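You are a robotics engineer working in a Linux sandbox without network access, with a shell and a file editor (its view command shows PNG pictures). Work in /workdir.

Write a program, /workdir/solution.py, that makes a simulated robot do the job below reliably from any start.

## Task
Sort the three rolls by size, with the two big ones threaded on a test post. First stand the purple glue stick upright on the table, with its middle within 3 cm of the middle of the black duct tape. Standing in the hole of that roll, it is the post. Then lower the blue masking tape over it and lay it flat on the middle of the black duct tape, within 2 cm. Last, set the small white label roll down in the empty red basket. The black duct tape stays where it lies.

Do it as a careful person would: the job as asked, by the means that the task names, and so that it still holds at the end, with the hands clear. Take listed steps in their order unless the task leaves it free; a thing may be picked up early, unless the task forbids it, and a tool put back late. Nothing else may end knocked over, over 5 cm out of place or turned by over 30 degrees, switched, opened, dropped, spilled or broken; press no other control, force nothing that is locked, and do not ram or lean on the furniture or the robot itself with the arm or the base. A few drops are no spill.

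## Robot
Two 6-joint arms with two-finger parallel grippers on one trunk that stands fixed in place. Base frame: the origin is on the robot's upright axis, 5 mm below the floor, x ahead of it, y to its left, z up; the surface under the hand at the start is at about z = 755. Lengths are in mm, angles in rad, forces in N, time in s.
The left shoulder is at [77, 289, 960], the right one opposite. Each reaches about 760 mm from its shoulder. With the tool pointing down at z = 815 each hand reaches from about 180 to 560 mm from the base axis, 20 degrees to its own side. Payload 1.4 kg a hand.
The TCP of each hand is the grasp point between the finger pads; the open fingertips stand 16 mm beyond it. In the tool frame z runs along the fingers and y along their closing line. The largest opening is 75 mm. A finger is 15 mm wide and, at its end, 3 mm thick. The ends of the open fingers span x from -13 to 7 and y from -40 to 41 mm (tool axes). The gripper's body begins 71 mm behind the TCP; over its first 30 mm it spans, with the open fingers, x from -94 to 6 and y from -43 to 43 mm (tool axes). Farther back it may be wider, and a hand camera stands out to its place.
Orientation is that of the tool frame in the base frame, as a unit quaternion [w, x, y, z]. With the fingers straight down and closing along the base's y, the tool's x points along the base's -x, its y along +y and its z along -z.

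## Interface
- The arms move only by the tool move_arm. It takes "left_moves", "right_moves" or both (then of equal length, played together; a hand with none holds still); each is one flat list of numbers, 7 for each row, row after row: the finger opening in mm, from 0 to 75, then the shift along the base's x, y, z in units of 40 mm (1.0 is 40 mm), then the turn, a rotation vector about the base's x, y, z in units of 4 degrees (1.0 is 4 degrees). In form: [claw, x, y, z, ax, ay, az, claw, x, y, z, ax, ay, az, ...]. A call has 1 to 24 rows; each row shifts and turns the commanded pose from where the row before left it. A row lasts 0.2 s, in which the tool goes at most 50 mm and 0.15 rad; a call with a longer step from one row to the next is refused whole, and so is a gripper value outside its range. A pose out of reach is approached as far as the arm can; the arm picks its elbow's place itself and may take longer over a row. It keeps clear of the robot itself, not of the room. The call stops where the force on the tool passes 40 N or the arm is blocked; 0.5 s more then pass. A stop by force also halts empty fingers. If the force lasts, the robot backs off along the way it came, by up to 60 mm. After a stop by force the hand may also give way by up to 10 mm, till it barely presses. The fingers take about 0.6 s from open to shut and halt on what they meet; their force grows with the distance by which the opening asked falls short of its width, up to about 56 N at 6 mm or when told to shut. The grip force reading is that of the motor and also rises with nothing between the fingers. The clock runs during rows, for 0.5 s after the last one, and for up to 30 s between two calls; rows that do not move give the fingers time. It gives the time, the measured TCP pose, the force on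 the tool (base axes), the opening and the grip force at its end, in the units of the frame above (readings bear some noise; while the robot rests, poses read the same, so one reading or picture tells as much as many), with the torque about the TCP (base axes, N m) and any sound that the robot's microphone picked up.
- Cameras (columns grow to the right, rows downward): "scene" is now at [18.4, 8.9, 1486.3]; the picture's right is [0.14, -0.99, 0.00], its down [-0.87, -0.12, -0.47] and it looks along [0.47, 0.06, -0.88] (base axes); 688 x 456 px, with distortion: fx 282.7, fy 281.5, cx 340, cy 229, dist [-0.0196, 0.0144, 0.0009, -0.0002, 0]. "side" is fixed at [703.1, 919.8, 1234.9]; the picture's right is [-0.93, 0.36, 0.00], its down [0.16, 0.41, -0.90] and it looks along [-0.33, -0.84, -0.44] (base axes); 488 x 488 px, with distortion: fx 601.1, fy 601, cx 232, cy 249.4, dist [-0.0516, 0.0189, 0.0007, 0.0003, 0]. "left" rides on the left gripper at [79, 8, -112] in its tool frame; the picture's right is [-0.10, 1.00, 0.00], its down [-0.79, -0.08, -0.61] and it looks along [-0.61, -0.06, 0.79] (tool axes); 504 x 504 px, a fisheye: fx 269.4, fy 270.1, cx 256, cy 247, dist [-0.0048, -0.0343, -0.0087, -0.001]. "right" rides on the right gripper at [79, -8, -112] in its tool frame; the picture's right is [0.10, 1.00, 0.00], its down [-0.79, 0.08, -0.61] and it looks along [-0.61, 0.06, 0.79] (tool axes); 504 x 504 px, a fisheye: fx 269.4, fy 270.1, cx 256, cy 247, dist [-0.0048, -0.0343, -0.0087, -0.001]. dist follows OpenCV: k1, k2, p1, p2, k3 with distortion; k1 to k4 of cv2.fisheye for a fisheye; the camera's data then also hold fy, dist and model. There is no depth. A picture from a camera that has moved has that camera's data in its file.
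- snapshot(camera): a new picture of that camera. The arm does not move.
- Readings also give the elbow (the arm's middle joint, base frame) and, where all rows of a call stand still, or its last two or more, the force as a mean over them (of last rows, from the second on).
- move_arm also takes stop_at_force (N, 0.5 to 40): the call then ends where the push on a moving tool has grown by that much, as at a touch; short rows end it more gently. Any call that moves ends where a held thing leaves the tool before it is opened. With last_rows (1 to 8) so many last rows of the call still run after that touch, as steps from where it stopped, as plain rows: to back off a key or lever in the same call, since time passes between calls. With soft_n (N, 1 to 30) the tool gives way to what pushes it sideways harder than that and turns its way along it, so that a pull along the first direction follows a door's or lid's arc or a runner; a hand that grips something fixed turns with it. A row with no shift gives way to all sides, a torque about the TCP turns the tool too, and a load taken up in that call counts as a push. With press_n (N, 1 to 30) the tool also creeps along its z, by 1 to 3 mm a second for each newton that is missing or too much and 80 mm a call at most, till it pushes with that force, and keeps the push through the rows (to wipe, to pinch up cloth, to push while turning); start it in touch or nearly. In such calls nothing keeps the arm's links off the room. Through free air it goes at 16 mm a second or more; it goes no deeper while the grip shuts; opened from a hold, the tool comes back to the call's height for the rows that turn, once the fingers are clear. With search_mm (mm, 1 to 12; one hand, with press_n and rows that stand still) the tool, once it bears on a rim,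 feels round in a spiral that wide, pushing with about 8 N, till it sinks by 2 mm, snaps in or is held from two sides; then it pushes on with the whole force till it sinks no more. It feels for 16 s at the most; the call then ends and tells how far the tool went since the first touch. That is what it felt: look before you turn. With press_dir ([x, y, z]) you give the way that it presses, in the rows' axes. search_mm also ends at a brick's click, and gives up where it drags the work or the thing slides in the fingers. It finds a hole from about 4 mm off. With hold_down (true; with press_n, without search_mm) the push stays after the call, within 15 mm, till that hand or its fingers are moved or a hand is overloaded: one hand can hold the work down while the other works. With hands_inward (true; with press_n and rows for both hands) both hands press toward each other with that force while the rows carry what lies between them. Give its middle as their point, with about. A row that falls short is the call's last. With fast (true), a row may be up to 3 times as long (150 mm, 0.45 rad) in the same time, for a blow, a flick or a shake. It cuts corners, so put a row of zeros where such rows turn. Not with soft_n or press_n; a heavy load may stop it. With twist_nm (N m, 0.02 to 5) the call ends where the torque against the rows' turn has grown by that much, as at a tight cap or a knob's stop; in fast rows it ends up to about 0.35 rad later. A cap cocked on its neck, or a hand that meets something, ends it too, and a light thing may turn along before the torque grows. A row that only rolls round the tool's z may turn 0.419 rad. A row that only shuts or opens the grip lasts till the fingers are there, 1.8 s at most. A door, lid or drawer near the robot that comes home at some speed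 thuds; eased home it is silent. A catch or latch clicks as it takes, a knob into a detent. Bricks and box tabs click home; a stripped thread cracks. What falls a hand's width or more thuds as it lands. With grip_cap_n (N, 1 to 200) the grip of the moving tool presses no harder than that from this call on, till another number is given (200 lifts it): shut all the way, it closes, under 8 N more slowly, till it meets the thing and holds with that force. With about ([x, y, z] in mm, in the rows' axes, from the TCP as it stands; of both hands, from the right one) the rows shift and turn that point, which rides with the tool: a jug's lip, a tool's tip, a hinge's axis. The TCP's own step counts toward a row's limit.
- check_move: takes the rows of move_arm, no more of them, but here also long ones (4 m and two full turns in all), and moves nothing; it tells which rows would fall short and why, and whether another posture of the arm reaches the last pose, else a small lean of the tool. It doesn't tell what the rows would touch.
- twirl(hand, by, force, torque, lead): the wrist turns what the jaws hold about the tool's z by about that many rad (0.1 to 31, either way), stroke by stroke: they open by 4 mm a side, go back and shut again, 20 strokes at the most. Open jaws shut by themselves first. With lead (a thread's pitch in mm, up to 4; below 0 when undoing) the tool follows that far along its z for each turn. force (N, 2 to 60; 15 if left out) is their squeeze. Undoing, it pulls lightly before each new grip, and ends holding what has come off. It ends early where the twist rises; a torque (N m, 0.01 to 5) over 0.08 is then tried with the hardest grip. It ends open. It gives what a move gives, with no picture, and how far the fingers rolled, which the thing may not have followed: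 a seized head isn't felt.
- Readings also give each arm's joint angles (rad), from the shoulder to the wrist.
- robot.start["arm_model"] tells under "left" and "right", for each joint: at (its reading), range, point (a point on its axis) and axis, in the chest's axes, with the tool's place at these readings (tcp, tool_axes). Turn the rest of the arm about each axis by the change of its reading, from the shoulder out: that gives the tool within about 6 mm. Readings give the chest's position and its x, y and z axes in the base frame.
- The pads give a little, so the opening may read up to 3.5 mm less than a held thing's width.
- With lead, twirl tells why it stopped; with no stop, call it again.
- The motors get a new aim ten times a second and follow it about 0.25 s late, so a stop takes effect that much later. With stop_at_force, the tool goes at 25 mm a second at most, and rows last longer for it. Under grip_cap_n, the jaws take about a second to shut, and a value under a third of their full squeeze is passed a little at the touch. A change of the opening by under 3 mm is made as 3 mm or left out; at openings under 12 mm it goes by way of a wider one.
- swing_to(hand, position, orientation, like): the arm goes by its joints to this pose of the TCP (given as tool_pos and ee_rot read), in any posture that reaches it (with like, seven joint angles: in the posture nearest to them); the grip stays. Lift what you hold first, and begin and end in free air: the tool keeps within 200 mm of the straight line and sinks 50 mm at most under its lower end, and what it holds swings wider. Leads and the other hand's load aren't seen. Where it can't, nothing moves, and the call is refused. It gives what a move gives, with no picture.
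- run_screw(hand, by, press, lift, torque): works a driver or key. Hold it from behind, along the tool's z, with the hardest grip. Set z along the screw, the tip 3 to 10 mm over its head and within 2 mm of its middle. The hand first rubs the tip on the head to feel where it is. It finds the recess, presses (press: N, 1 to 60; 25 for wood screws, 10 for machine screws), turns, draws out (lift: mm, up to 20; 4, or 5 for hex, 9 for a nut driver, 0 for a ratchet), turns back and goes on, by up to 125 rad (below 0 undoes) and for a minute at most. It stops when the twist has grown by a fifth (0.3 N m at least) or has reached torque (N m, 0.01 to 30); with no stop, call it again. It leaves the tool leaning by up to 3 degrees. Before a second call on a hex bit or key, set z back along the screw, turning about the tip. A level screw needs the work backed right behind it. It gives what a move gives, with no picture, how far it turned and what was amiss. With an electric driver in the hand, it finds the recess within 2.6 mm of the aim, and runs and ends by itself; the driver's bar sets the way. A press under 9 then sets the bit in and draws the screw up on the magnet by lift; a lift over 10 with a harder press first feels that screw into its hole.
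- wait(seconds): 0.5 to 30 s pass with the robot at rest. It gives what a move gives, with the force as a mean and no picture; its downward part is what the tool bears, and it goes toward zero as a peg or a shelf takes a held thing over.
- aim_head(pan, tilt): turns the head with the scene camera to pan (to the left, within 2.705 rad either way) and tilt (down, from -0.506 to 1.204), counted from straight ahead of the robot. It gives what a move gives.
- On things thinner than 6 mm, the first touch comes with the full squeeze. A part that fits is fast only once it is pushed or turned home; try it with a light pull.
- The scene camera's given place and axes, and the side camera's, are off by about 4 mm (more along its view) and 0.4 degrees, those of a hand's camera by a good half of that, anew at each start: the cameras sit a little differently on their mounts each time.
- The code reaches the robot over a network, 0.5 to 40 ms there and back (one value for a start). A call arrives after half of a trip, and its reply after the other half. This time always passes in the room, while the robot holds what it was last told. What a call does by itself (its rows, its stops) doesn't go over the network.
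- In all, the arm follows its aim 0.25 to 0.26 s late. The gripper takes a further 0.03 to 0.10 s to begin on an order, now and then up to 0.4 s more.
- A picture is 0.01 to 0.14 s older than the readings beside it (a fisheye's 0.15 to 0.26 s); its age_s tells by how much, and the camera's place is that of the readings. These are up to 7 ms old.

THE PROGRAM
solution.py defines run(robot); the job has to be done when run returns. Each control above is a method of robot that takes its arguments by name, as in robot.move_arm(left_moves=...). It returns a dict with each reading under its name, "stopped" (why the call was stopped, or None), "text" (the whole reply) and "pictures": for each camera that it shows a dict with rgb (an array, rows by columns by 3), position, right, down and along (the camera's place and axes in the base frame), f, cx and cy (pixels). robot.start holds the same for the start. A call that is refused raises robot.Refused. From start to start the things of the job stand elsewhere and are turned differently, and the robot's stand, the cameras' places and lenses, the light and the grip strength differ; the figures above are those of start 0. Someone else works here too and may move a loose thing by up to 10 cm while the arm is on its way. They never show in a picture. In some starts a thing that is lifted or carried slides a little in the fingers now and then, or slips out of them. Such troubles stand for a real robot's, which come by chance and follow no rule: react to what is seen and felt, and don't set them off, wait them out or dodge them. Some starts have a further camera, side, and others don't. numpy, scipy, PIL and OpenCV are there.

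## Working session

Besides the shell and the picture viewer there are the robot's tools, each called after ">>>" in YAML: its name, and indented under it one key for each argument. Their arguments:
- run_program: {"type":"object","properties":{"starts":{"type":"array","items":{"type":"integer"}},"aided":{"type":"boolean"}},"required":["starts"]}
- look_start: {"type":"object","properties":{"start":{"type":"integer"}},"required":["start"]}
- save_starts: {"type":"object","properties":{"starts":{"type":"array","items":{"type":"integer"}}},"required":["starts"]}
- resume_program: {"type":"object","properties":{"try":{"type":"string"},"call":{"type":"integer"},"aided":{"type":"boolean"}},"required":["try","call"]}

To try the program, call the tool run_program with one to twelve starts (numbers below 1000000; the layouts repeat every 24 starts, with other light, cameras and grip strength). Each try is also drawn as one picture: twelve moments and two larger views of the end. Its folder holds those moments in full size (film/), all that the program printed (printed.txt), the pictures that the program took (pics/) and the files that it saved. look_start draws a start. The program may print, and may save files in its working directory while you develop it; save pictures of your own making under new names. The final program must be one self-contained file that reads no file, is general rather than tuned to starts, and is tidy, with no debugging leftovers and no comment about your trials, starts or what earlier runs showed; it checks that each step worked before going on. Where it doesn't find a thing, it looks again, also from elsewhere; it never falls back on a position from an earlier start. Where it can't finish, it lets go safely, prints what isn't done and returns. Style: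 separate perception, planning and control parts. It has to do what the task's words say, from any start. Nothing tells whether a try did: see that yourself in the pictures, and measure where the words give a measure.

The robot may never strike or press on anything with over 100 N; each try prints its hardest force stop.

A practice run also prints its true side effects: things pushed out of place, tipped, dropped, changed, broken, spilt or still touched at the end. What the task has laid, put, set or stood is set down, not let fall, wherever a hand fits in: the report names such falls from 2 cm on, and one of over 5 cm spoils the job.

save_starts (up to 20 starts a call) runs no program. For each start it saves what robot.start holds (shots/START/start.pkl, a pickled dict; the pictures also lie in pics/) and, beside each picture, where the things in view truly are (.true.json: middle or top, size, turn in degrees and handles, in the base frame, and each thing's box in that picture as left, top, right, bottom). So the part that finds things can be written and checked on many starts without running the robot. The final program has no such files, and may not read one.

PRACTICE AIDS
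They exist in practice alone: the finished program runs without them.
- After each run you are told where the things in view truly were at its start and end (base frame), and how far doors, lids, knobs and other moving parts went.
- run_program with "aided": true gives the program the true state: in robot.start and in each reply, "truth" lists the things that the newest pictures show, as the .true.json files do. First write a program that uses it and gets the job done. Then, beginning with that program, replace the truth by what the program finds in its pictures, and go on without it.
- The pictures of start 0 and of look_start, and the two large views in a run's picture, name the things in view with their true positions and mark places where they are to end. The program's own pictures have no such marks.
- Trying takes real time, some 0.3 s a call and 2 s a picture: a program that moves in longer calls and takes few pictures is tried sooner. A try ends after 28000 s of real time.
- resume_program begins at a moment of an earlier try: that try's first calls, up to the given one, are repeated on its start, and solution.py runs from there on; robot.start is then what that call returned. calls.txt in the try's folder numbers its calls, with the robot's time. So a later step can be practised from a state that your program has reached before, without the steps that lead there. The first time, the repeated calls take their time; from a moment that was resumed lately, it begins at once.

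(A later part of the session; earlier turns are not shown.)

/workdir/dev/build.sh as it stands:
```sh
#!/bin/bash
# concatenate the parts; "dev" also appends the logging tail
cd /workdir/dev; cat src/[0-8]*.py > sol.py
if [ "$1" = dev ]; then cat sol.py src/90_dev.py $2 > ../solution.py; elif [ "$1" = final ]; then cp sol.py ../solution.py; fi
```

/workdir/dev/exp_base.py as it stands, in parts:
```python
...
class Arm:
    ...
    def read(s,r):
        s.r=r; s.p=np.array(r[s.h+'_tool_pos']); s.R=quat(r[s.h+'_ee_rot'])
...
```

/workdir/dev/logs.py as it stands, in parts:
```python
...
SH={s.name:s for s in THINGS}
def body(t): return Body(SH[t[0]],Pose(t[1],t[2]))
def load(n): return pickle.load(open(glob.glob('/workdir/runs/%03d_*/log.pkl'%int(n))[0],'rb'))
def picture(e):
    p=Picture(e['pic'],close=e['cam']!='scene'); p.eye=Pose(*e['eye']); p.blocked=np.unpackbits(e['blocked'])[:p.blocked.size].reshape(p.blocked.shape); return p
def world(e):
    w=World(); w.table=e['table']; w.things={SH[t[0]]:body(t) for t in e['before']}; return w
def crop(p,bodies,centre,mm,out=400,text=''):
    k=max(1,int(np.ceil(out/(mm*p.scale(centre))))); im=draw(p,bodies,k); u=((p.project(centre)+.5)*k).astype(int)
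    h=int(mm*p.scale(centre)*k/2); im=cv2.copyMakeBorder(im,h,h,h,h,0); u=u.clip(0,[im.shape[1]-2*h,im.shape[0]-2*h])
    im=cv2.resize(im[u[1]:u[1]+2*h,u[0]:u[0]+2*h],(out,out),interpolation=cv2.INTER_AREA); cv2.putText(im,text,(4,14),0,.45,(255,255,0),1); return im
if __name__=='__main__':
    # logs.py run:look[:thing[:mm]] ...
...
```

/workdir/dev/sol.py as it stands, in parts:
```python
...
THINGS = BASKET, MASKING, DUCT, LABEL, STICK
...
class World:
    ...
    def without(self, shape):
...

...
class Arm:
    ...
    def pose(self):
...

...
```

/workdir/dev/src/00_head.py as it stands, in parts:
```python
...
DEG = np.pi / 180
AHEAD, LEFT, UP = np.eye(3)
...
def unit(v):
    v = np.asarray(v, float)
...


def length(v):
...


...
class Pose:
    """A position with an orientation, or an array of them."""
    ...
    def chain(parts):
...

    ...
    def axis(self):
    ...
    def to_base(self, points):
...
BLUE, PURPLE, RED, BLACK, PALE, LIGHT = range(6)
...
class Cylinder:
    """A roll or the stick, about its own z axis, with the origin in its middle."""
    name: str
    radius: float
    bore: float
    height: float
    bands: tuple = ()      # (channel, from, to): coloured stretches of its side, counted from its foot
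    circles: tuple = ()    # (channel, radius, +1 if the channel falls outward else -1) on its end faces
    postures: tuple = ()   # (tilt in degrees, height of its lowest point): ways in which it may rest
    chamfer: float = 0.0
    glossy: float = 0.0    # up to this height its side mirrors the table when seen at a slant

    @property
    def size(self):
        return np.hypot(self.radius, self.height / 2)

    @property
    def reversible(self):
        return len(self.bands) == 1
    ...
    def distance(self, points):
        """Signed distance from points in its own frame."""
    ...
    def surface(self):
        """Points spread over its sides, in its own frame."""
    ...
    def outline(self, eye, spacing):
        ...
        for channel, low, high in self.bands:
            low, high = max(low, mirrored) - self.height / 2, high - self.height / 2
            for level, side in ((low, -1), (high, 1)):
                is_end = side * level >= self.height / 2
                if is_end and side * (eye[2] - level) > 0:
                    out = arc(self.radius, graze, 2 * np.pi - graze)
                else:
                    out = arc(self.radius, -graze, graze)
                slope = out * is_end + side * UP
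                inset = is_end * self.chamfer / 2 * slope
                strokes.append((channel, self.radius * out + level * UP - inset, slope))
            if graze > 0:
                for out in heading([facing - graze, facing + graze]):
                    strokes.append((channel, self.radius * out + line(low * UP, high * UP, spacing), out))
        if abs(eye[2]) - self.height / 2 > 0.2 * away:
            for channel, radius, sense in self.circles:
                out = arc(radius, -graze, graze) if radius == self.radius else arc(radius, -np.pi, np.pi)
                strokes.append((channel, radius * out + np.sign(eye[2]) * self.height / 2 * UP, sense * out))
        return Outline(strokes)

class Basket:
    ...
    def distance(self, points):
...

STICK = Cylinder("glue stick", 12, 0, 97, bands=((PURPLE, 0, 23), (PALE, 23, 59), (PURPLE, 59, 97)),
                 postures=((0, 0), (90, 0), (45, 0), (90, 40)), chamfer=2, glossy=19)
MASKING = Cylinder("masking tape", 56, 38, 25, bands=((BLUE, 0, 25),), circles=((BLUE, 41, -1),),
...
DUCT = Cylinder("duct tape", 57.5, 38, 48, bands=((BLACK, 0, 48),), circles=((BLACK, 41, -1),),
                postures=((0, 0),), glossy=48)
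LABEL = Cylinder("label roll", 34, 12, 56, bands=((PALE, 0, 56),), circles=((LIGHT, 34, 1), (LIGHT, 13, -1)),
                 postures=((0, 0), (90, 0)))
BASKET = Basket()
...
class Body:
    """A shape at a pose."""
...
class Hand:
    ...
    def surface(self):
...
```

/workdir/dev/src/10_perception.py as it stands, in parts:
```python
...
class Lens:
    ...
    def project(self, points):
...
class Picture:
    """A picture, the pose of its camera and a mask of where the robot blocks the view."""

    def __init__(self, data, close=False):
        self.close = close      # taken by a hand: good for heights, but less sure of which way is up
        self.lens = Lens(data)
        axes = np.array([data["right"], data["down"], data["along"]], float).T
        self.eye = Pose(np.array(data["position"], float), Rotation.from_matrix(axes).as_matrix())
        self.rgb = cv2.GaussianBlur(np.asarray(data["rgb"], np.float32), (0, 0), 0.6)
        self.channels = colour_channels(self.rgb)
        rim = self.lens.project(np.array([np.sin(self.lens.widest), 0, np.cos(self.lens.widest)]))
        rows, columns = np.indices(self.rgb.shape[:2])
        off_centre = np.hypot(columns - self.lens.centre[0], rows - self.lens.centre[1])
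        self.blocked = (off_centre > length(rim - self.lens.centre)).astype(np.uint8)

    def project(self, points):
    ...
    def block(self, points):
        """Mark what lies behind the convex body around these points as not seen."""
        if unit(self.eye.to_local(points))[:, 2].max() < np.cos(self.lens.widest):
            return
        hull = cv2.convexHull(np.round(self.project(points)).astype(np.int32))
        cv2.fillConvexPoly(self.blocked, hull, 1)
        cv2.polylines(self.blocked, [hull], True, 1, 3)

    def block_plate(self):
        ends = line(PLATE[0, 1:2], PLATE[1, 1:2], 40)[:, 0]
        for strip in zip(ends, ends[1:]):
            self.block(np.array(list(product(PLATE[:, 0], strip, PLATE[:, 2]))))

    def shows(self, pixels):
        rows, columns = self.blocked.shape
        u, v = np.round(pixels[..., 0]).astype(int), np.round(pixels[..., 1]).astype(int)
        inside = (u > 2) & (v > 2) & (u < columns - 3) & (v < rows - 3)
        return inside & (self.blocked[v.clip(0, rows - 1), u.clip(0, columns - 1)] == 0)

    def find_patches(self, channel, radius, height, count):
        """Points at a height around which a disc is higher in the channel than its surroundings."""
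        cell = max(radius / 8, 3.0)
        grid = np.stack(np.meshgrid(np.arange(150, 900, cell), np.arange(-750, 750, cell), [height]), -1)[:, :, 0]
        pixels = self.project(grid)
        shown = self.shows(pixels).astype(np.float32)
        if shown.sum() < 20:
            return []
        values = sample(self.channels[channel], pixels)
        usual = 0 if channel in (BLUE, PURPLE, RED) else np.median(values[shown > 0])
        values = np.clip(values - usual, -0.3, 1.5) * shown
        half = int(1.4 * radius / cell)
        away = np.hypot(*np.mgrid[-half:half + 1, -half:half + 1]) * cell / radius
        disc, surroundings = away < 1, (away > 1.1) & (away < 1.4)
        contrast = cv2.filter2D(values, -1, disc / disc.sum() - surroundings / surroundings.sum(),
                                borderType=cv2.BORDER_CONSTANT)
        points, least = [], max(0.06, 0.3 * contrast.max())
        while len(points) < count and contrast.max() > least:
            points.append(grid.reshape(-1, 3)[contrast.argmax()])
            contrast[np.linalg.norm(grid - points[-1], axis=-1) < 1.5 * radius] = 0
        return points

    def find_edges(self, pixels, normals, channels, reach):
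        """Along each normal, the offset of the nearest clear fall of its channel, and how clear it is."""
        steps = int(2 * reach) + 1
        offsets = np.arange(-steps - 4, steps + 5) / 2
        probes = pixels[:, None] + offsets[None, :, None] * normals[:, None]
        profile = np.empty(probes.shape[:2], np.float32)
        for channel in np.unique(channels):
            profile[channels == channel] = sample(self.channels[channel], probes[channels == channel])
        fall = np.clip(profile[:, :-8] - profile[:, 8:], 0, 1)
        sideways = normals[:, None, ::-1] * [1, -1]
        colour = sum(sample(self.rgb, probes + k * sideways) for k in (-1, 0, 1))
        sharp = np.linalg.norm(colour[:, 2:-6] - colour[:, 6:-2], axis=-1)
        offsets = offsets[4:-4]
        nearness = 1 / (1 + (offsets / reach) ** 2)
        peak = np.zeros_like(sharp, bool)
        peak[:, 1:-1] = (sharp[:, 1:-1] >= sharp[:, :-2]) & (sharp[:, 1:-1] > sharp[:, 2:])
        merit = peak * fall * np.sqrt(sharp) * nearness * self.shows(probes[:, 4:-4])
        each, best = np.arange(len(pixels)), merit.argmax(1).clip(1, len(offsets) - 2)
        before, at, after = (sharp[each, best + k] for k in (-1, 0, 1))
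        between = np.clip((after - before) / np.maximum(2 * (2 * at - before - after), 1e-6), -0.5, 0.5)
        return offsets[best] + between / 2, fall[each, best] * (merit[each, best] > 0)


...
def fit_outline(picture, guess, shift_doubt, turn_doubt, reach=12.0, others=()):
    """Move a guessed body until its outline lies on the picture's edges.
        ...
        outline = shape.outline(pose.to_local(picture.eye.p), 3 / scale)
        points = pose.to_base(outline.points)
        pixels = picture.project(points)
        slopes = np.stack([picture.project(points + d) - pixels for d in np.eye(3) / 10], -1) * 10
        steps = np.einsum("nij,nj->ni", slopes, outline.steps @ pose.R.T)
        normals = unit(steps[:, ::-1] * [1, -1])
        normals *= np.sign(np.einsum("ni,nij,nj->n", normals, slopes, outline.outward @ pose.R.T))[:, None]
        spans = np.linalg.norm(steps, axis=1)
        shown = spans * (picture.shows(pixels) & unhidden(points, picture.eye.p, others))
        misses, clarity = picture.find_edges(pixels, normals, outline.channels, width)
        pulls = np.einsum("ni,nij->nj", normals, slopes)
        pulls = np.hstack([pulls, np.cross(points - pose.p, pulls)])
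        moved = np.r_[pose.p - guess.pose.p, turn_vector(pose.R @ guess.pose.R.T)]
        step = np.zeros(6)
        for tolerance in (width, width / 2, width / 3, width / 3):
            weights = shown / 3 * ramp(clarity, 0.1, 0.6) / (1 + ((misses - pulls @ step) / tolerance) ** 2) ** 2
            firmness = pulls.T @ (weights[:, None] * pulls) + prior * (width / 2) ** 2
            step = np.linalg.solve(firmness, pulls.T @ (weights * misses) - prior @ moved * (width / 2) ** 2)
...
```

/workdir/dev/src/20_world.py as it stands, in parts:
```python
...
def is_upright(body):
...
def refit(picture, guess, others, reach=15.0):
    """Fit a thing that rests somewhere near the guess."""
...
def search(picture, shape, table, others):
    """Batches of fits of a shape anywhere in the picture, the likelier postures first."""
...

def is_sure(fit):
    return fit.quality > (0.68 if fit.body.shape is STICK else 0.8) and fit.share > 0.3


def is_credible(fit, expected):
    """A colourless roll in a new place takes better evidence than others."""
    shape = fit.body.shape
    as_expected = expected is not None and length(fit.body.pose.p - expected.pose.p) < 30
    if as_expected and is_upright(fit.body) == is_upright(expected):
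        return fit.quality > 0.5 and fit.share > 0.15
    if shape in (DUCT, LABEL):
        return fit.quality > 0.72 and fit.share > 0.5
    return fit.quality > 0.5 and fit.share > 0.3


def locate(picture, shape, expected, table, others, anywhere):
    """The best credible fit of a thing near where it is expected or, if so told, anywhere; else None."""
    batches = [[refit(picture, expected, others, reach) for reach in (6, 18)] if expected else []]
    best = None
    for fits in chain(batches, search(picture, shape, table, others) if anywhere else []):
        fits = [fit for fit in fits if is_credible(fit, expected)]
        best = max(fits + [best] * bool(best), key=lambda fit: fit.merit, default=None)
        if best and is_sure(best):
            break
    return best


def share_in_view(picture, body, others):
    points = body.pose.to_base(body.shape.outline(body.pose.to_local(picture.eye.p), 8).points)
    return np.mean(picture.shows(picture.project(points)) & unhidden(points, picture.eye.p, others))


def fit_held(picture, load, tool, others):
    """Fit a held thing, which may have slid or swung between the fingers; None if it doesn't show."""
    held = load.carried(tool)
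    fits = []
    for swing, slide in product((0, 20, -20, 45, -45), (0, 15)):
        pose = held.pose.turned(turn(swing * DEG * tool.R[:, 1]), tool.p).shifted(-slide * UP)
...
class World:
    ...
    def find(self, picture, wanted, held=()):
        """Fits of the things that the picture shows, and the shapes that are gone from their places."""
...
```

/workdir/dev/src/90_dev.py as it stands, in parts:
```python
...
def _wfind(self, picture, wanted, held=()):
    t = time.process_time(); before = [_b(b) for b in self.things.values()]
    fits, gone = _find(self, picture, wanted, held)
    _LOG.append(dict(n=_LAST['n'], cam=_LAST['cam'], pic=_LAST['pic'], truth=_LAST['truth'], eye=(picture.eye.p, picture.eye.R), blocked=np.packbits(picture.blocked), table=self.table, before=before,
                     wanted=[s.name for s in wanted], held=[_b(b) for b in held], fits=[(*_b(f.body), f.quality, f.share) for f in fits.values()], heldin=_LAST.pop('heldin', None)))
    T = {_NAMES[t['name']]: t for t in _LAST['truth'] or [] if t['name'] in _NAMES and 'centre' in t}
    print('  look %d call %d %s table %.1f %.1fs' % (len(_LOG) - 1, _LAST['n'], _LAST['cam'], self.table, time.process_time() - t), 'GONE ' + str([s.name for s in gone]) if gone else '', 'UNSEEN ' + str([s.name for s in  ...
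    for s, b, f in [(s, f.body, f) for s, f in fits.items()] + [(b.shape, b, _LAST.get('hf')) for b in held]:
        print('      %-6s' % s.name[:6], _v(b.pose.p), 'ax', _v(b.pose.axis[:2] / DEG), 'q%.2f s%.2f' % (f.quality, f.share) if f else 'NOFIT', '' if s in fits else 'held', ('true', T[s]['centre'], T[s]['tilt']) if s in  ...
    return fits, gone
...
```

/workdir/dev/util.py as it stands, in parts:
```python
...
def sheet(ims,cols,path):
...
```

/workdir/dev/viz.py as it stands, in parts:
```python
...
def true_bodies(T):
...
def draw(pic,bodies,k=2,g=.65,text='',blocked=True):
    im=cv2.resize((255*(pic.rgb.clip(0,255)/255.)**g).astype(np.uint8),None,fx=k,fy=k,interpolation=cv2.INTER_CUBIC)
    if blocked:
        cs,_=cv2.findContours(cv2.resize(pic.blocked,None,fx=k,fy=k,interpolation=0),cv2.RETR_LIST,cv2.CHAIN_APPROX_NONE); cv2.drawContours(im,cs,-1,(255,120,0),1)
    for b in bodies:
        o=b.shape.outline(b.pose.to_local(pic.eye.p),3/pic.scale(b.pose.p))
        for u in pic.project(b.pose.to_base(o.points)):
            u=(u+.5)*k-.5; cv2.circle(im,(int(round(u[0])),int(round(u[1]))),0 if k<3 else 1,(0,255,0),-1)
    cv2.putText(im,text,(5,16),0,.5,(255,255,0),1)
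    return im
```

View /workdir/dev/a.png

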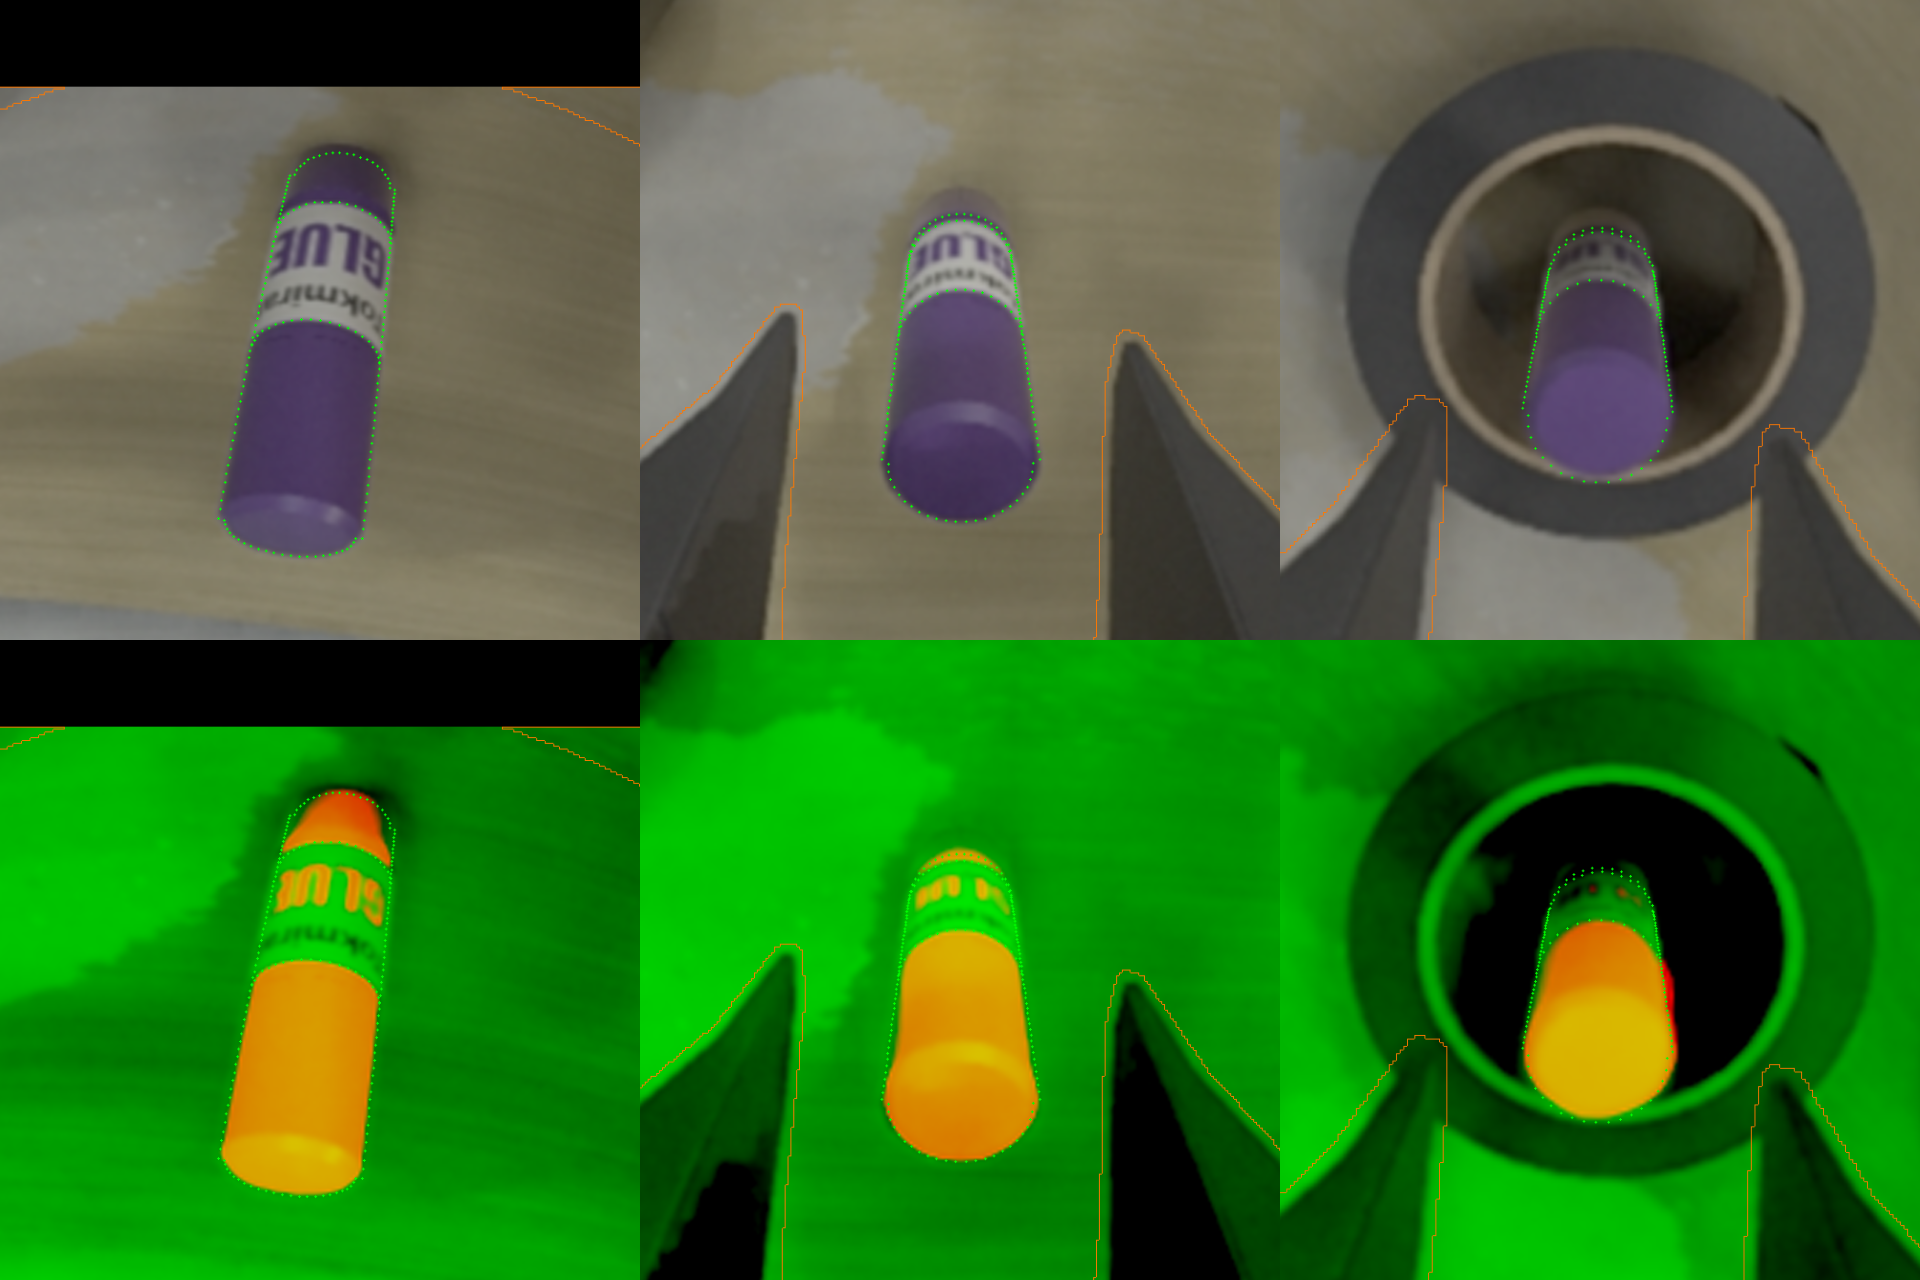

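```bash
cd /workdir/dev; python - <<'E'
p='src/00_head.py'; s=open(p).read()
s=s.replace('''                slope = out * is_end + side * UP
                inset = is_end * self.chamfer / 2 * slope
                strokes.append((channel, self.radius * out + level * UP - inset, slope))
''','''                points, slope = self.radius * out + level * UP, out * is_end + side * UP
                grazed = unit(out * abs(eye[2] - level) + side * np.abs(self.radius - out @ eye)[:, None] * UP)
                strokes.append((channel, points + is_end * self.fillet * (grazed - slope), slope))
''').replace("    chamfer: float = 0.0\n","    fillet: float = 0.0    # radius of its rounded edges\n").replace("chamfer=2","fillet=2")
open(p,'w').write(s)
p='src/10_perception.py'; s=open(p).read()
s=s.replace('''        self.blocked = (off_centre > length(rim - self.lens.centre)).astype(np.uint8)
''','''        self.sight = np.where(off_centre < length(rim - self.lens.centre), np.inf, 0)
''').replace("and a mask of where the robot blocks the view","and how far each pixel sees before the robot is in the way")
a=s.index('        hull = cv2.convexHull('); b=s.index('    def block_plate')
s=s[:a]+'''        hull = cv2.convexHull(np.round(self.project(points)).astype(np.int32))
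        mask = cv2.fillConvexPoly(np.zeros(self.sight.shape, np.uint8), hull, 1)
        mask = cv2.polylines(mask, [hull], True, 1, 3) > 0
        self.sight[mask] = np.minimum(self.sight[mask], np.linalg.norm(points - self.eye.p, axis=1).max())

'''+s[b:]
a=s.index('    def shows('); b=s.index('    def find_patches')
s=s[:a]+'''    def shows(self, points, pixels=None):
        """Whether the view reaches as far as the points, at their own pixels or at the given ones."""
        pixels = self.project(points) if pixels is None else pixels
        rows, columns = self.sight.shape
        u, v = np.round(pixels[..., 0]).astype(int), np.round(pixels[..., 1]).astype(int)
        sight = self.sight[v.clip(0, rows - 1), u.clip(0, columns - 1)]
        return ((u > 2) & (v > 2) & (u < columns - 3) & (v < rows - 3)
                & (sight > np.linalg.norm(points - self.eye.p, axis=-1)))

'''+s[b:]
s=s.replace("shown = self.shows(pixels).astype","shown = self.shows(grid, pixels).astype")
s=s.replace("def find_edges(self, pixels, normals, channels, reach):","def find_edges(self, points, normals, channels, reach):").replace("probes = pixels[:, None] + offsets","probes = self.project(points)[:, None] + offsets")
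s=s.replace("self.shows(probes[:, 4:-4])","self.shows(points[:, None], probes[:, 4:-4])").replace("picture.shows(pixels) &","picture.shows(points, pixels) &").replace("picture.find_edges(pixels,","picture.find_edges(points,")
open(p,'w').write(s)
p='src/20_world.py'; s=open(p).read()
s=s.replace("picture.shows(picture.project(points))","picture.shows(points)")
open(p,'w').write(s)
p='src/90_dev.py'; s=open(p).read()
s=s.replace("blocked=np.packbits(picture.blocked)","sight=cv2.imencode('.png', picture.sight.clip(0, 60000).astype(np.uint16))[1]")
open(p,'w').write(s)
p='logs.py'; s=open(p).read()
s=s.replace("p.blocked=np.unpackbits(e['blocked'])[:p.blocked.size].reshape(p.blocked.shape); return p","""
    p.sight=cv2.imdecode(e['sight'],-1).astype(float) if 'sight' in e else np.where(np.unpackbits(e['blocked'])[:p.sight.size].reshape(p.sight.shape),150,1e5)
    return p""").replace("Pose(*e['eye']); \n","Pose(*e['eye'])\n")
open(p,'w').write(s)
p='viz.py'; s=open(p).read()
s=s.replace("cv2.resize(pic.blocked,","cv2.resize((pic.sight<5e4).astype(np.uint8),")
open(p,'w').write(s)
E
./build.sh; cat > t7.py <<'E'
from logs import *
L=load(4)
def go(r,f,lo,hi,gl=19):
    sh=replace(STICK,radius=r,fillet=f,bands=((PURPLE,0,lo),(PALE,lo,hi),(PURPLE,hi,97)),glossy=gl); out=[];Q=[];A=[]
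    for i in (1,2,3,4,5,6,8,9,11,13):
        e=L[i]; p=P[i]; B=[body(t) for t in e['fits']+e['held']]; b=[x for x in B if x.shape is STICK][0]; O=[x for x in B if x is not b]
        T=true_bodies(e['truth']); d=[x for x in B if x.shape is DUCT]; 
        off=(d[0].pose.p[2]-779-(b.pose.p-d[0].pose.p)[:2]@d[0].pose.axis[:2]) if d else 0
        fit=fit_outline(p,Body(sh,b.pose),10,3*DEG,6,O); out.append(fit.body.pose.p[2]-T[STICK].pose.p[2]-off); Q.append(fit.quality); A.append((fit.body.pose.axis-T[STICK].pose.axis-(d[0].pose.axis if d else 0))[0]/DEG)
    print(r,f,lo,hi,gl,np.array(out),np.array(A),'q%.2f'%np.mean(Q))
P={i:picture(L[i]) for i in range(14)}
for a in ((12,2,23,59),(12,1.5,23,59),(12,2.5,23,59),(12,2,22,59),(12,2,21,59,17),(12,2,23,60),(12,2,23,58),(12,2,22,60,17),(12.2,2,22,60,17),(12,2,20,60,16),(12,2,21,60,17)): go(*a)
E
python t7.py
```

```text
Traceback (most recent call last):
  File "/workdir/dev/t7.py", line 12, in <module>
    for a in ((12,2,23,59),(12,1.5,23,59),(12,2.5,23,59),(12,2,22,59),(12,2,21,59,17),(12,2,23,60),(12,2,23,58),(12,2,22,60,17),(12.2,2,22,60,17),(12,2,20,60,16),(12,2,21,60,17)): go(*a)
                                                                                                                                                                                    ~~^^^^
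  File "/workdir/dev/t7.py", line 9, in go
    fit=fit_outline(p,Body(sh,b.pose),10,3*DEG,6,O); out.append(fit.body.pose.p[2]-T[STICK].pose.p[2]-off); Q.append(fit.quality); A.append((fit.body.pose.axis-T[STICK].pose.axis-(d[0].pose.axis if d else 0))[0]/DEG)
  File "/workdir/dev/sol.py", line 613, in fit_outline
    misses, clarity = picture.find_edges(points, normals, outline.channels, width)
                      ~~~~~~~~~~~~~~~~~~^^^^^^^^^^^^^^^^^^^^^^^^^^^^^^^^^^^^^^^^^^
  File "/workdir/dev/sol.py", line 551, in find_edges
    each, best = np.arange(len(pixels)), merit.argmax(1).clip(1, len(offsets) - 2)
                               ^^^^^^
NameError: name 'pixels' is not defined
```

```bash
cd /workdir/dev; sed -i 's/each, best = np.arange(len(pixels))/each, best = np.arange(len(points))/' src/10_perception.py; ./build.sh; python t7.py
```

```text
12 2 23 59 19 [-2.9  3.4  3.5  2.1  1.2  2.4  1.8  7.8  4.3  5.2] [-2.5 -1.  -1.1 -1.7 -1.7 -1.2 -1.6 -0.9 -0.5 -0.7] q0.72
12 1.5 23 59 19 [-3.2  2.8  2.8  1.6  0.5  1.6  1.2  7.1  3.7  4.6] [-2.5 -1.  -1.1 -1.7 -1.7 -1.1 -1.6 -0.9 -0.5 -0.7] q0.72
12 2.5 23 59 19 [-2.6  4.   4.2  2.6  1.9  3.2  2.4  8.4  4.9  5.9] [-2.5 -1.  -1.1 -1.7 -1.8 -1.4 -1.7 -0.9 -0.5 -0.7] q0.74
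12 2 22 59 19 [-2.8  3.8  4.   2.4  1.7  2.9  2.2  8.2  4.6  5.5] [-3.6 -1.4 -1.5 -2.3 -2.4 -1.8 -2.2 -1.2 -0.7 -0.9] q0.71
12 2 21 59 17 [-2.8  4.2  4.4  2.6  2.1  3.4  2.4  8.7  4.8  5.9] [-4.6 -1.7 -1.9 -2.7 -2.9 -2.4 -2.5 -1.4 -0.9 -1. ] q0.72
12 2 23 60 19 [-2.4  4.7  4.9  3.1  2.6  3.9  2.9  8.8  4.9  6.1] [-3.7 -1.3 -1.5 -2.3 -2.5 -2.1 -2.2 -1.2 -0.7 -0.8] q0.74
12 2 23 58 19 [-3.5  2.2  2.2  1.2 -0.5  0.6 -0.1  6.4  3.   4.4] [-1.  -0.7 -0.7 -1.2 -0.8 -0.2 -0.5 -0.6 -0.2 -0.6] q0.70
12 2 22 60 17 [-2.3  5.1  5.2  3.4  2.9  4.2  3.1  9.   5.1  6.3] [-4.8 -1.6 -1.8 -2.8 -3.  -2.5 -2.5 -1.4 -0.8 -0.9] q0.75
12.2 2 22 60 17 [-2.8  2.9  3.2  2.3  1.8  3.   2.   5.2  2.9  4. ] [-4.6 -1.4 -1.6 -2.6 -2.8 -2.3 -2.4 -1.4 -0.7 -0.8] q0.75
12 2 20 60 16 [-2.1  6.   6.   4.2  3.8  4.8  3.7  8.4  5.7  6.8] [-6.5 -2.3 -2.5 -3.7 -4.1 -3.3 -3.2 -1.9 -1.2 -1.3] q0.73
12 2 21 60 17 [-2.3  5.6  5.6  3.8  3.3  4.5  3.5  9.2  5.5  6.6] [-5.7 -2.  -2.2 -3.3 -3.6 -2.9 -3.  -1.6 -1.  -1.1] q0.74
```

```bash
cd /workdir/dev; python - <<'E'
p='src/00_head.py'; s=open(p).read()
s=s.replace("((PURPLE, 0, 23), (PALE, 23, 59), (PURPLE, 59, 97))","((PURPLE, 0, 24), (PALE, 24, 58.5), (PURPLE, 58.5, 97))").replace("fillet=2, glossy=19","fillet=1.3, glossy=18")
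open(p,'w').write(s)
p='src/20_world.py'; s=open(p).read()
a=s.index('def is_sure'); b=s.index('def share_in_view')
s=s[:a]+'''def is_sure(fit):
    return fit.quality > (0.65 if fit.body.shape is STICK else 0.8) and fit.share > 0.3


def is_borne(body, table, others):
    """Whether a body could rest so: square on the table, or against another one."""
    if abs(body.foot - table) < 28 and (is_upright(body) or abs(body.pose.axis[2]) < 0.25):
        return True
    if body.shape in (BASKET, DUCT):
        return False
    points = body.pose.to_base(body.shape.surface())
    return any(other.distance(points).min() < 12 for other in others)


def credit(fit, expected):
    """Above zero for a fit that is to be believed. Surprises take better evidence, most so for colourless rolls."""
    upright, colourless = is_upright(fit.body), fit.body.shape in (DUCT, LABEL)
    if expected and length(fit.body.pose.p - expected.pose.p) < 32 and upright == is_upright(expected):
        needed = 0.45 + 3 * max(0.2 - fit.share, 0)
    else:
        needed = (0.65 if colourless else 0.5) + max(0.5 - fit.share, 0) * (2 if colourless else 1)
    return fit.quality - needed - (0 if upright else 0.1)


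def locate(picture, shape, expected, table, others, anywhere):
    """The best fit of a thing near where it is expected or, if so told, anywhere; None if none is credible."""
    batches = [[refit(picture, expected, others, reach) for reach in (6, 18)] if expected else []]
    fits = []
    for batch in chain(batches, search(picture, shape, table, others) if anywhere else []):
        fits += [fit for fit in batch if credit(fit, expected) > 0 and is_borne(fit.body, table, others)]
        fits.sort(key=lambda fit: -credit(fit, expected))
        if fits and is_sure(fits[0]):
            break
    return fits[0] if fits else None


'''+s[b:]
open(p,'w').write(s)
E
./build.sh; cat > refind.py <<'E'
from logs import *
import time
def show(run,i,e,verbose=True):
    p=picture(e); w=world(e); t=time.time(); fits,gone=w.find(p,[SH[n] for n in e['wanted']],[body(t) for t in e['held']]); T=true_bodies(e['truth'] or [])
    print(f'{run}:{i}',e['cam'][:2],' | '.join('%s %s t%.0f q%.0f s%.0f'%(s.name[:2],(f.body.pose.p-(T[s].pose.p if s in T else 0)).round().astype(int),f.body.pose.tilt/DEG,100*f.quality,100*f.share) for s,f in fits.items()),[s.name for s in gone] or '','%.1fs'%(time.time()-t))
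if __name__=='__main__':
  for a in sys.argv[1:]:
    a=a.split(':'); L=load(a[0])
    for i in ([int(x) for x in a[1].split(',')] if len(a)>1 else range(len(L))): show(a[0],i,L[i])
E
python refind.py 4:0,1,2,3,4,6,8,9,10,11,12; ./build.sh dev
```

```text
4:0 sc ba [635 270 811] t0 q89 s100 | ma [2 3 2] t0 q99 s100 | la [1 4 0] t0 q97 s100 | gl [3 4 0] t0 q57 s100 | du [2 4 1] t0 q85 s100  0.7s
4:1 ri gl [-1  5 -4] t3 q77 s100  0.2s
4:2 ri gl [-8 -3  3] t3 q75 s100 | du [-14   4   9] t4 q100 s63  0.1s
4:3 ri gl [-2 -2  2] t0 q76 s100 | du [-8  5  3] t1 q100 s67  0.0s
4:4 ri gl [-1 -1  2] t1 q82 s100 | du [-6  7  2] t1 q86 s50  0.1s
4:6 ri ma [9 1 0] t0 q98 s100 | la [18 -9  8] t85 q78 s100 | du [-2 -2  0] t1 q99 s82  0.3s
4:8 ri ma [7 3 0] t0 q96 s100 | la [20 -8  4] t86 q84 s100 | du [-3 -1  1] t1 q97 s75  0.1s
4:9 ri ma [7 3 1] t0 q97 s100 | la [20 -6  8] t85 q86 s100 | gl [-4 -2  7] t1 q62 s100 | du [-2 -1  1] t0 q97 s93  0.9s
4:10 sc ba [635 269 812] t0 q89 s100 | ma [2 3 2] t0 q98 s100 | la [0 3 2] t0 q95 s100 | gl [-9 10 -4] t62 q78 s62 | du [2 4 2] t0 q84 s94  0.6s
4:11 ri ma [9 6 2] t0 q97 s71 | gl [-2  2  4] t1 q67 s100 | du [-1  2  2] t0 q100 s97  0.1s
4:12 sc ba [635 269 812] t0 q89 s100 | ma [2 3 3] t0 q98 s100 | la [0 3 2] t0 q95 s100 | gl [-8 10 -5] t58 q80 s62 | du [2 5 3] t0 q85 s96  0.5s
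```

>>> run_program:
  starts: [0]
  aided: true

```text
start 0: the program ran to its end; ended at 295 s after 239 calls; force stops 0; side effects: none; picture: runs/005_start0/film.png
truly, at the start (base frame, mm): glue stick middle [447.0, -84.0, 797.0], turned -97.0 degrees; sorting table top [500.0, -172.0, 755.0], turned -97.0 degrees; masking tape middle [262.0, -34.0, 768.0], turned 69.0 degrees; duct tape middle [334.0, -188.0, 779.0], turned -97.0 degrees; spare label roll middle [298.0, 167.0, 783.0], turned -117.0 degrees; spare basket top [634.0, 264.0, 759.0], turned -156.0 degrees; glue stick cap middle [447.0, -84.0, 835.0], turned -97.0 degrees; spare basket middle [634.0, 264.0, 815.0], turned -156.0 degrees
truly, at the end (base frame, mm): glue stick middle [340.0, -186.0, 797.0], turned -112.0 degrees; sorting table top [500.0, -172.0, 755.0], turned -97.0 degrees; masking tape middle [336.0, -185.0, 816.0], turned 97.0 degrees; duct tape middle [334.0, -188.0, 779.0], turned -97.0 degrees; spare label roll middle [298.0, 167.0, 783.0], turned -117.0 degrees; spare basket top [634.0, 264.0, 759.0], turned -156.0 degrees; glue stick cap middle [340.0, -186.0, 835.0], turned -112.0 degrees
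0, 797.0], 0)
      duct t [331.4 -193.6 779.2] ax [0.1 1.1] q0.94 s0.58  ('true', [334.0, -188.0, 779.0], 0)
      maskin [326.5 -190.1 887.2] ax [1.2 0.5] q0.86 s0.86 held ('true', [330.0, -186.0, 887.0], 1)
    r settle     call 227 to [283.9 -182.8 837.0] by [3.0 0.8 -60.0] err [1.9 0.4 4.3] [0.7 -0.8 -0.1] F [-0.9, 0.3, 1.7] w 16.8 lean [-3.0 -0.3]
    r settle     call 228 to [283.9 -182.8 837.0] by [-1.9 -0.4 -4.3] err [-1.7 -1.7 -2.1] [0.0 0.3 0.3] F [1.4, 0.6, 0.5] w 16.8 lean [-3.0 -0.3]
    r settle     call 229 to [283.9 -182.8 837.0] by [1.7 1.7 2.1] err [-1.6 -0.7 -1.8] [0.0 0.3 -0.1] F [-2.4, -0.7, -2.0] w 16.8 lean [-3.0 -0.3]
   in hand [-3.7 -45.8 10.0] [-10.1 0.2 -56.4] change 0.0 mm 0.1 deg
  look 71 call 230 right table 755.2 0.1s  
      glue s [337.5 -190.9 804.8] ax [-0.9 -0.0] q0.75 s0.66  ('true', [340.0, -186.0, 797.0], 0)
      duct t [329.4 -191.9 779.1] ax [2.2 1.5] q0.82 s0.34  ('true', [334.0, -188.0, 779.0], 0)
      maskin [328.2 -190.4 825.7] ax [0.4 -0.1] q0.84 s0.82 held ('true', [332.0, -187.0, 826.0], 1)
    r touch_down call 231 to [282.3 -183.5 832.7] by [0.0 0.0 -2.5] err [0.9 0.4 1.6] [0.1 -0.2 -0.0] F [-3.0, -1.1, -0.2] w 16.8 lean [-2.9 -1.4]
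    r touch_down call 232 to [283.2 -183.1 831.8] by [0.0 0.0 -2.5] err [0.8 0.7 1.2] [0.1 -0.1 -0.0] F [-1.2, -1.5, 0.8] w 16.8 lean [-2.9 -1.4]
    r touch_down call 233 to [284.0 -182.4 830.5] by [0.0 0.0 -2.5] err [2.1 1.2 1.0] [0.2 -0.4 -0.0] F [0.7, -0.2, 1.0] w 16.8 lean [-2.9 -1.4]
    r touch_down call 234 to [286.1 -181.2 829.0] by [0.0 0.0 -2.5] err [-0.4 -0.6 0.1] [-0.1 0.1 0.0] F [0.5, -0.1, 0.9] w 16.8 lean [-2.9 -1.4]
    r touch_down call 235 to [285.7 -181.8 826.6] by [0.0 0.0 -2.5] err [0.7 0.3 -0.4] [0.0 0.0 -0.1] F [-0.9, 0.0, 1.5] w 16.8 lean [-2.9 -1.4]
    r touch_down call 236 to [286.4 -181.5 823.7] by [0.0 0.0 -2.5] err [0.1 -0.3 2.1] [0.1 -0.2 -0.0] F [0.8, 0.5, 2.9] w 16.8 lean [-2.9 -1.4]
RELEASE right
    r place      call 238 to [285.7 -181.9 899.5] by [0.0 0.0 75.0] err [-0.7 -1.3 -6.9] [-0.4 0.5 -0.1] F [0.8, 0.2, -1.7] w 30.6 lean [-2.9 -1.4]
  look 72 call 239 right table 756.5 0.1s  
      maskin [333.4 -189.4 816.7] ax [-0.8 0.1] q0.99 s0.95  ('true', [336.0, -185.0, 816.0], 0)
      glue s [336.2 -192.6 808.7] ax [-1.6 -1.4] q0.71 s0.94  ('true', [340.0, -186.0, 797.0], 0)
      duct t [331.0 -192.1 780.7] ax [0.2 0.1] q0.80 s0.34  ('true', [334.0, -188.0, 779.0], 0)
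Not done: set the label roll in the basket.
calls 239 looks 73 cpu 31
```

```bash
cd /workdir/dev; cat > track.py <<'E'
from logs import *
ims=[]
for a in sys.argv[1:]:
    a=a.split(':'); e=load(a[0])[int(a[1])]; p=picture(e); w=world(e); sh=[s for s in THINGS if s.name.startswith(a[2])][0]
    F={SH[t[0]]:body(t) for t in e['fits']}; O=[F.get(b.shape,b) for b in w.without(sh)]+[body(t) for t in e['held']]
    g=w.things.get(sh) or F[sh]
    fs=[refit(p,g,O,r) for r in (6,18)]; f=max(fs,key=lambda f:f.quality)
    print(a,[(f.body.pose.p-g.pose.p,round(f.quality,2),round(f.share,2)) for f in fs])
    ims.append(crop(p,[f.body],g.pose.p,float(a[3]) if len(a)>3 else 170,text=':'.join(a)))
sheet(ims,min(4,len(ims)),'a.png')
E
python track.py 4:6:label 4:9:label 4:10:glue 4:0:glue; grep -E "^[A-Z]|scene" -A0 ../runs/005_start0/printed.txt | grep -v '^--' | cut -c1-150 | head -40
```

```text
['4', '6', 'label'] [(array([ 2. , -8.5, -3.2]), np.float64(0.13), np.float64(1.0)), (array([ 2. , -8.9, -2.9]), np.float64(0.12), np.float64(1.0))]
['4', '9', 'label'] [(array([-0.1,  1.1,  3.1]), np.float64(0.86), np.float64(1.0)), (array([-0.2,  0.8,  3.2]), np.float64(0.86), np.float64(1.0))]
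['4', '10', 'glue'] [(array([ 3.9,  8.8, -0. ]), np.float64(0.62), np.float64(1.0)), (array([ 3.9,  8.8, -0. ]), np.float64(0.62), np.float64(1.0))]
['4', '0', 'glue'] [(array([ 0.4, -0.1,  0.2]), np.float64(0.64), np.float64(1.0)), (array([ 0.4, -0.1,  0.2]), np.float64(0.64), np.float64(1.0))]
  look 0 call 4 scene table 755.0 0.7s  
PICK ('right', Grasp(pitch=10, level=70, wall=0, cost=0.08333333333333333, pad=(-3.0, 0.0, 4.0)), 'stand the glue stick in the duct tape')
GRIP right
PLACE ('right', 'stand the glue stick in the duct tape', 24.4, 21.5)
RELEASE right
  look 10 call 39 scene table 756.5 0.5s  
PICK ('right', Grasp(pitch=50, level=72, wall=0, cost=1, pad=(0.0, 0.0, 9.0)), 'stand the glue stick in the duct tape')
  look 12 call 44 scene table 757.6 0.5s  
PICK ('right', Grasp(pitch=50, level=72, wall=0, cost=1, pad=(0.0, 0.0, 9.0)), 'stand the glue stick in the duct tape')
  look 14 call 49 scene table 757.7 0.5s  
PICK ('right', Grasp(pitch=50, level=72, wall=0, cost=1, pad=(0.0, 0.0, 9.0)), 'stand the glue stick in the duct tape')
  look 16 call 54 scene table 757.5 0.5s  
PICK ('right', Grasp(pitch=60, level=72, wall=0, cost=1, pad=(0.0, 0.0, 9.0)), 'stand the glue stick in the duct tape')
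  look 18 call 59 scene table 756.2 0.7s  
PICK ('right', Grasp(pitch=10, level=18.5, wall=-1, cost=0.125, pad=(-3.0, 0.0, 4.0)), 'lay the masking tape over the post')
GRIP right
PLACE ('right', 'lay the masking tape over the post', 18.6, 55.8)
RELEASE right
  look 27 call 90 scene table 756.8 0.7s  
PICK ('right', Grasp(pitch=10, level=18.5, wall=-1, cost=0.125, pad=(-3.0, 0.0, 4.0)), 'set the masking tape on a free place')
GRIP right
PLACE ('right', 'set the masking tape on a free place', 18.9, 56.0)
RELEASE right
  look 35 call 118 scene table 756.5 0.5s  
PICK ('right', Grasp(pitch=60, level=72, wall=0, cost=1, pad=(0.0, 0.0, 9.0)), 'stand the glue stick in the duct tape')
  look 37 call 123 scene table 756.4 0.5s  
PICK ('right', Grasp(pitch=60, level=72, wall=0, cost=1, pad=(0.0, 0.0, 9.0)), 'stand the glue stick in the duct tape')
  look 39 call 128 scene table 756.6 0.5s  
PICK ('right', Grasp(pitch=60, level=72, wall=0, cost=1, pad=(0.0, 0.0, 9.0)), 'stand the glue stick in the duct tape')
  look 41 call 133 scene table 756.4 0.5s  
PICK ('right', Grasp(pitch=60, level=72, wall=0, cost=1, pad=(0.0, 0.0, 9.0)), 'stand the glue stick in the duct tape')
  look 43 call 138 scene table 756.5 0.5s  
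PICK ('right', Grasp(pitch=60, level=72, wall=0, cost=1, pad=(0.0, 0.0, 9.0)), 'stand the glue stick in the duct tape')
  look 45 call 143 scene table 756.9 0.6s  
PICK ('right', Grasp(pitch=10, level=18.5, wall=-1, cost=0.125, pad=(-3.0, 0.0, 4.0)), 'lay the masking tape over the post')
GRIP right
PLACE ('right', 'lay the masking tape over the post', 19.1, 56.0)
RELEASE right
  look 54 call 176 scene table 755.5 0.7s  
PICK ('right', Grasp(pitch=10, level=18.5, wall=1, cost=0.125, pad=(-3.0, 0.0, 4.0)), 'set the masking tape on a free place')
```

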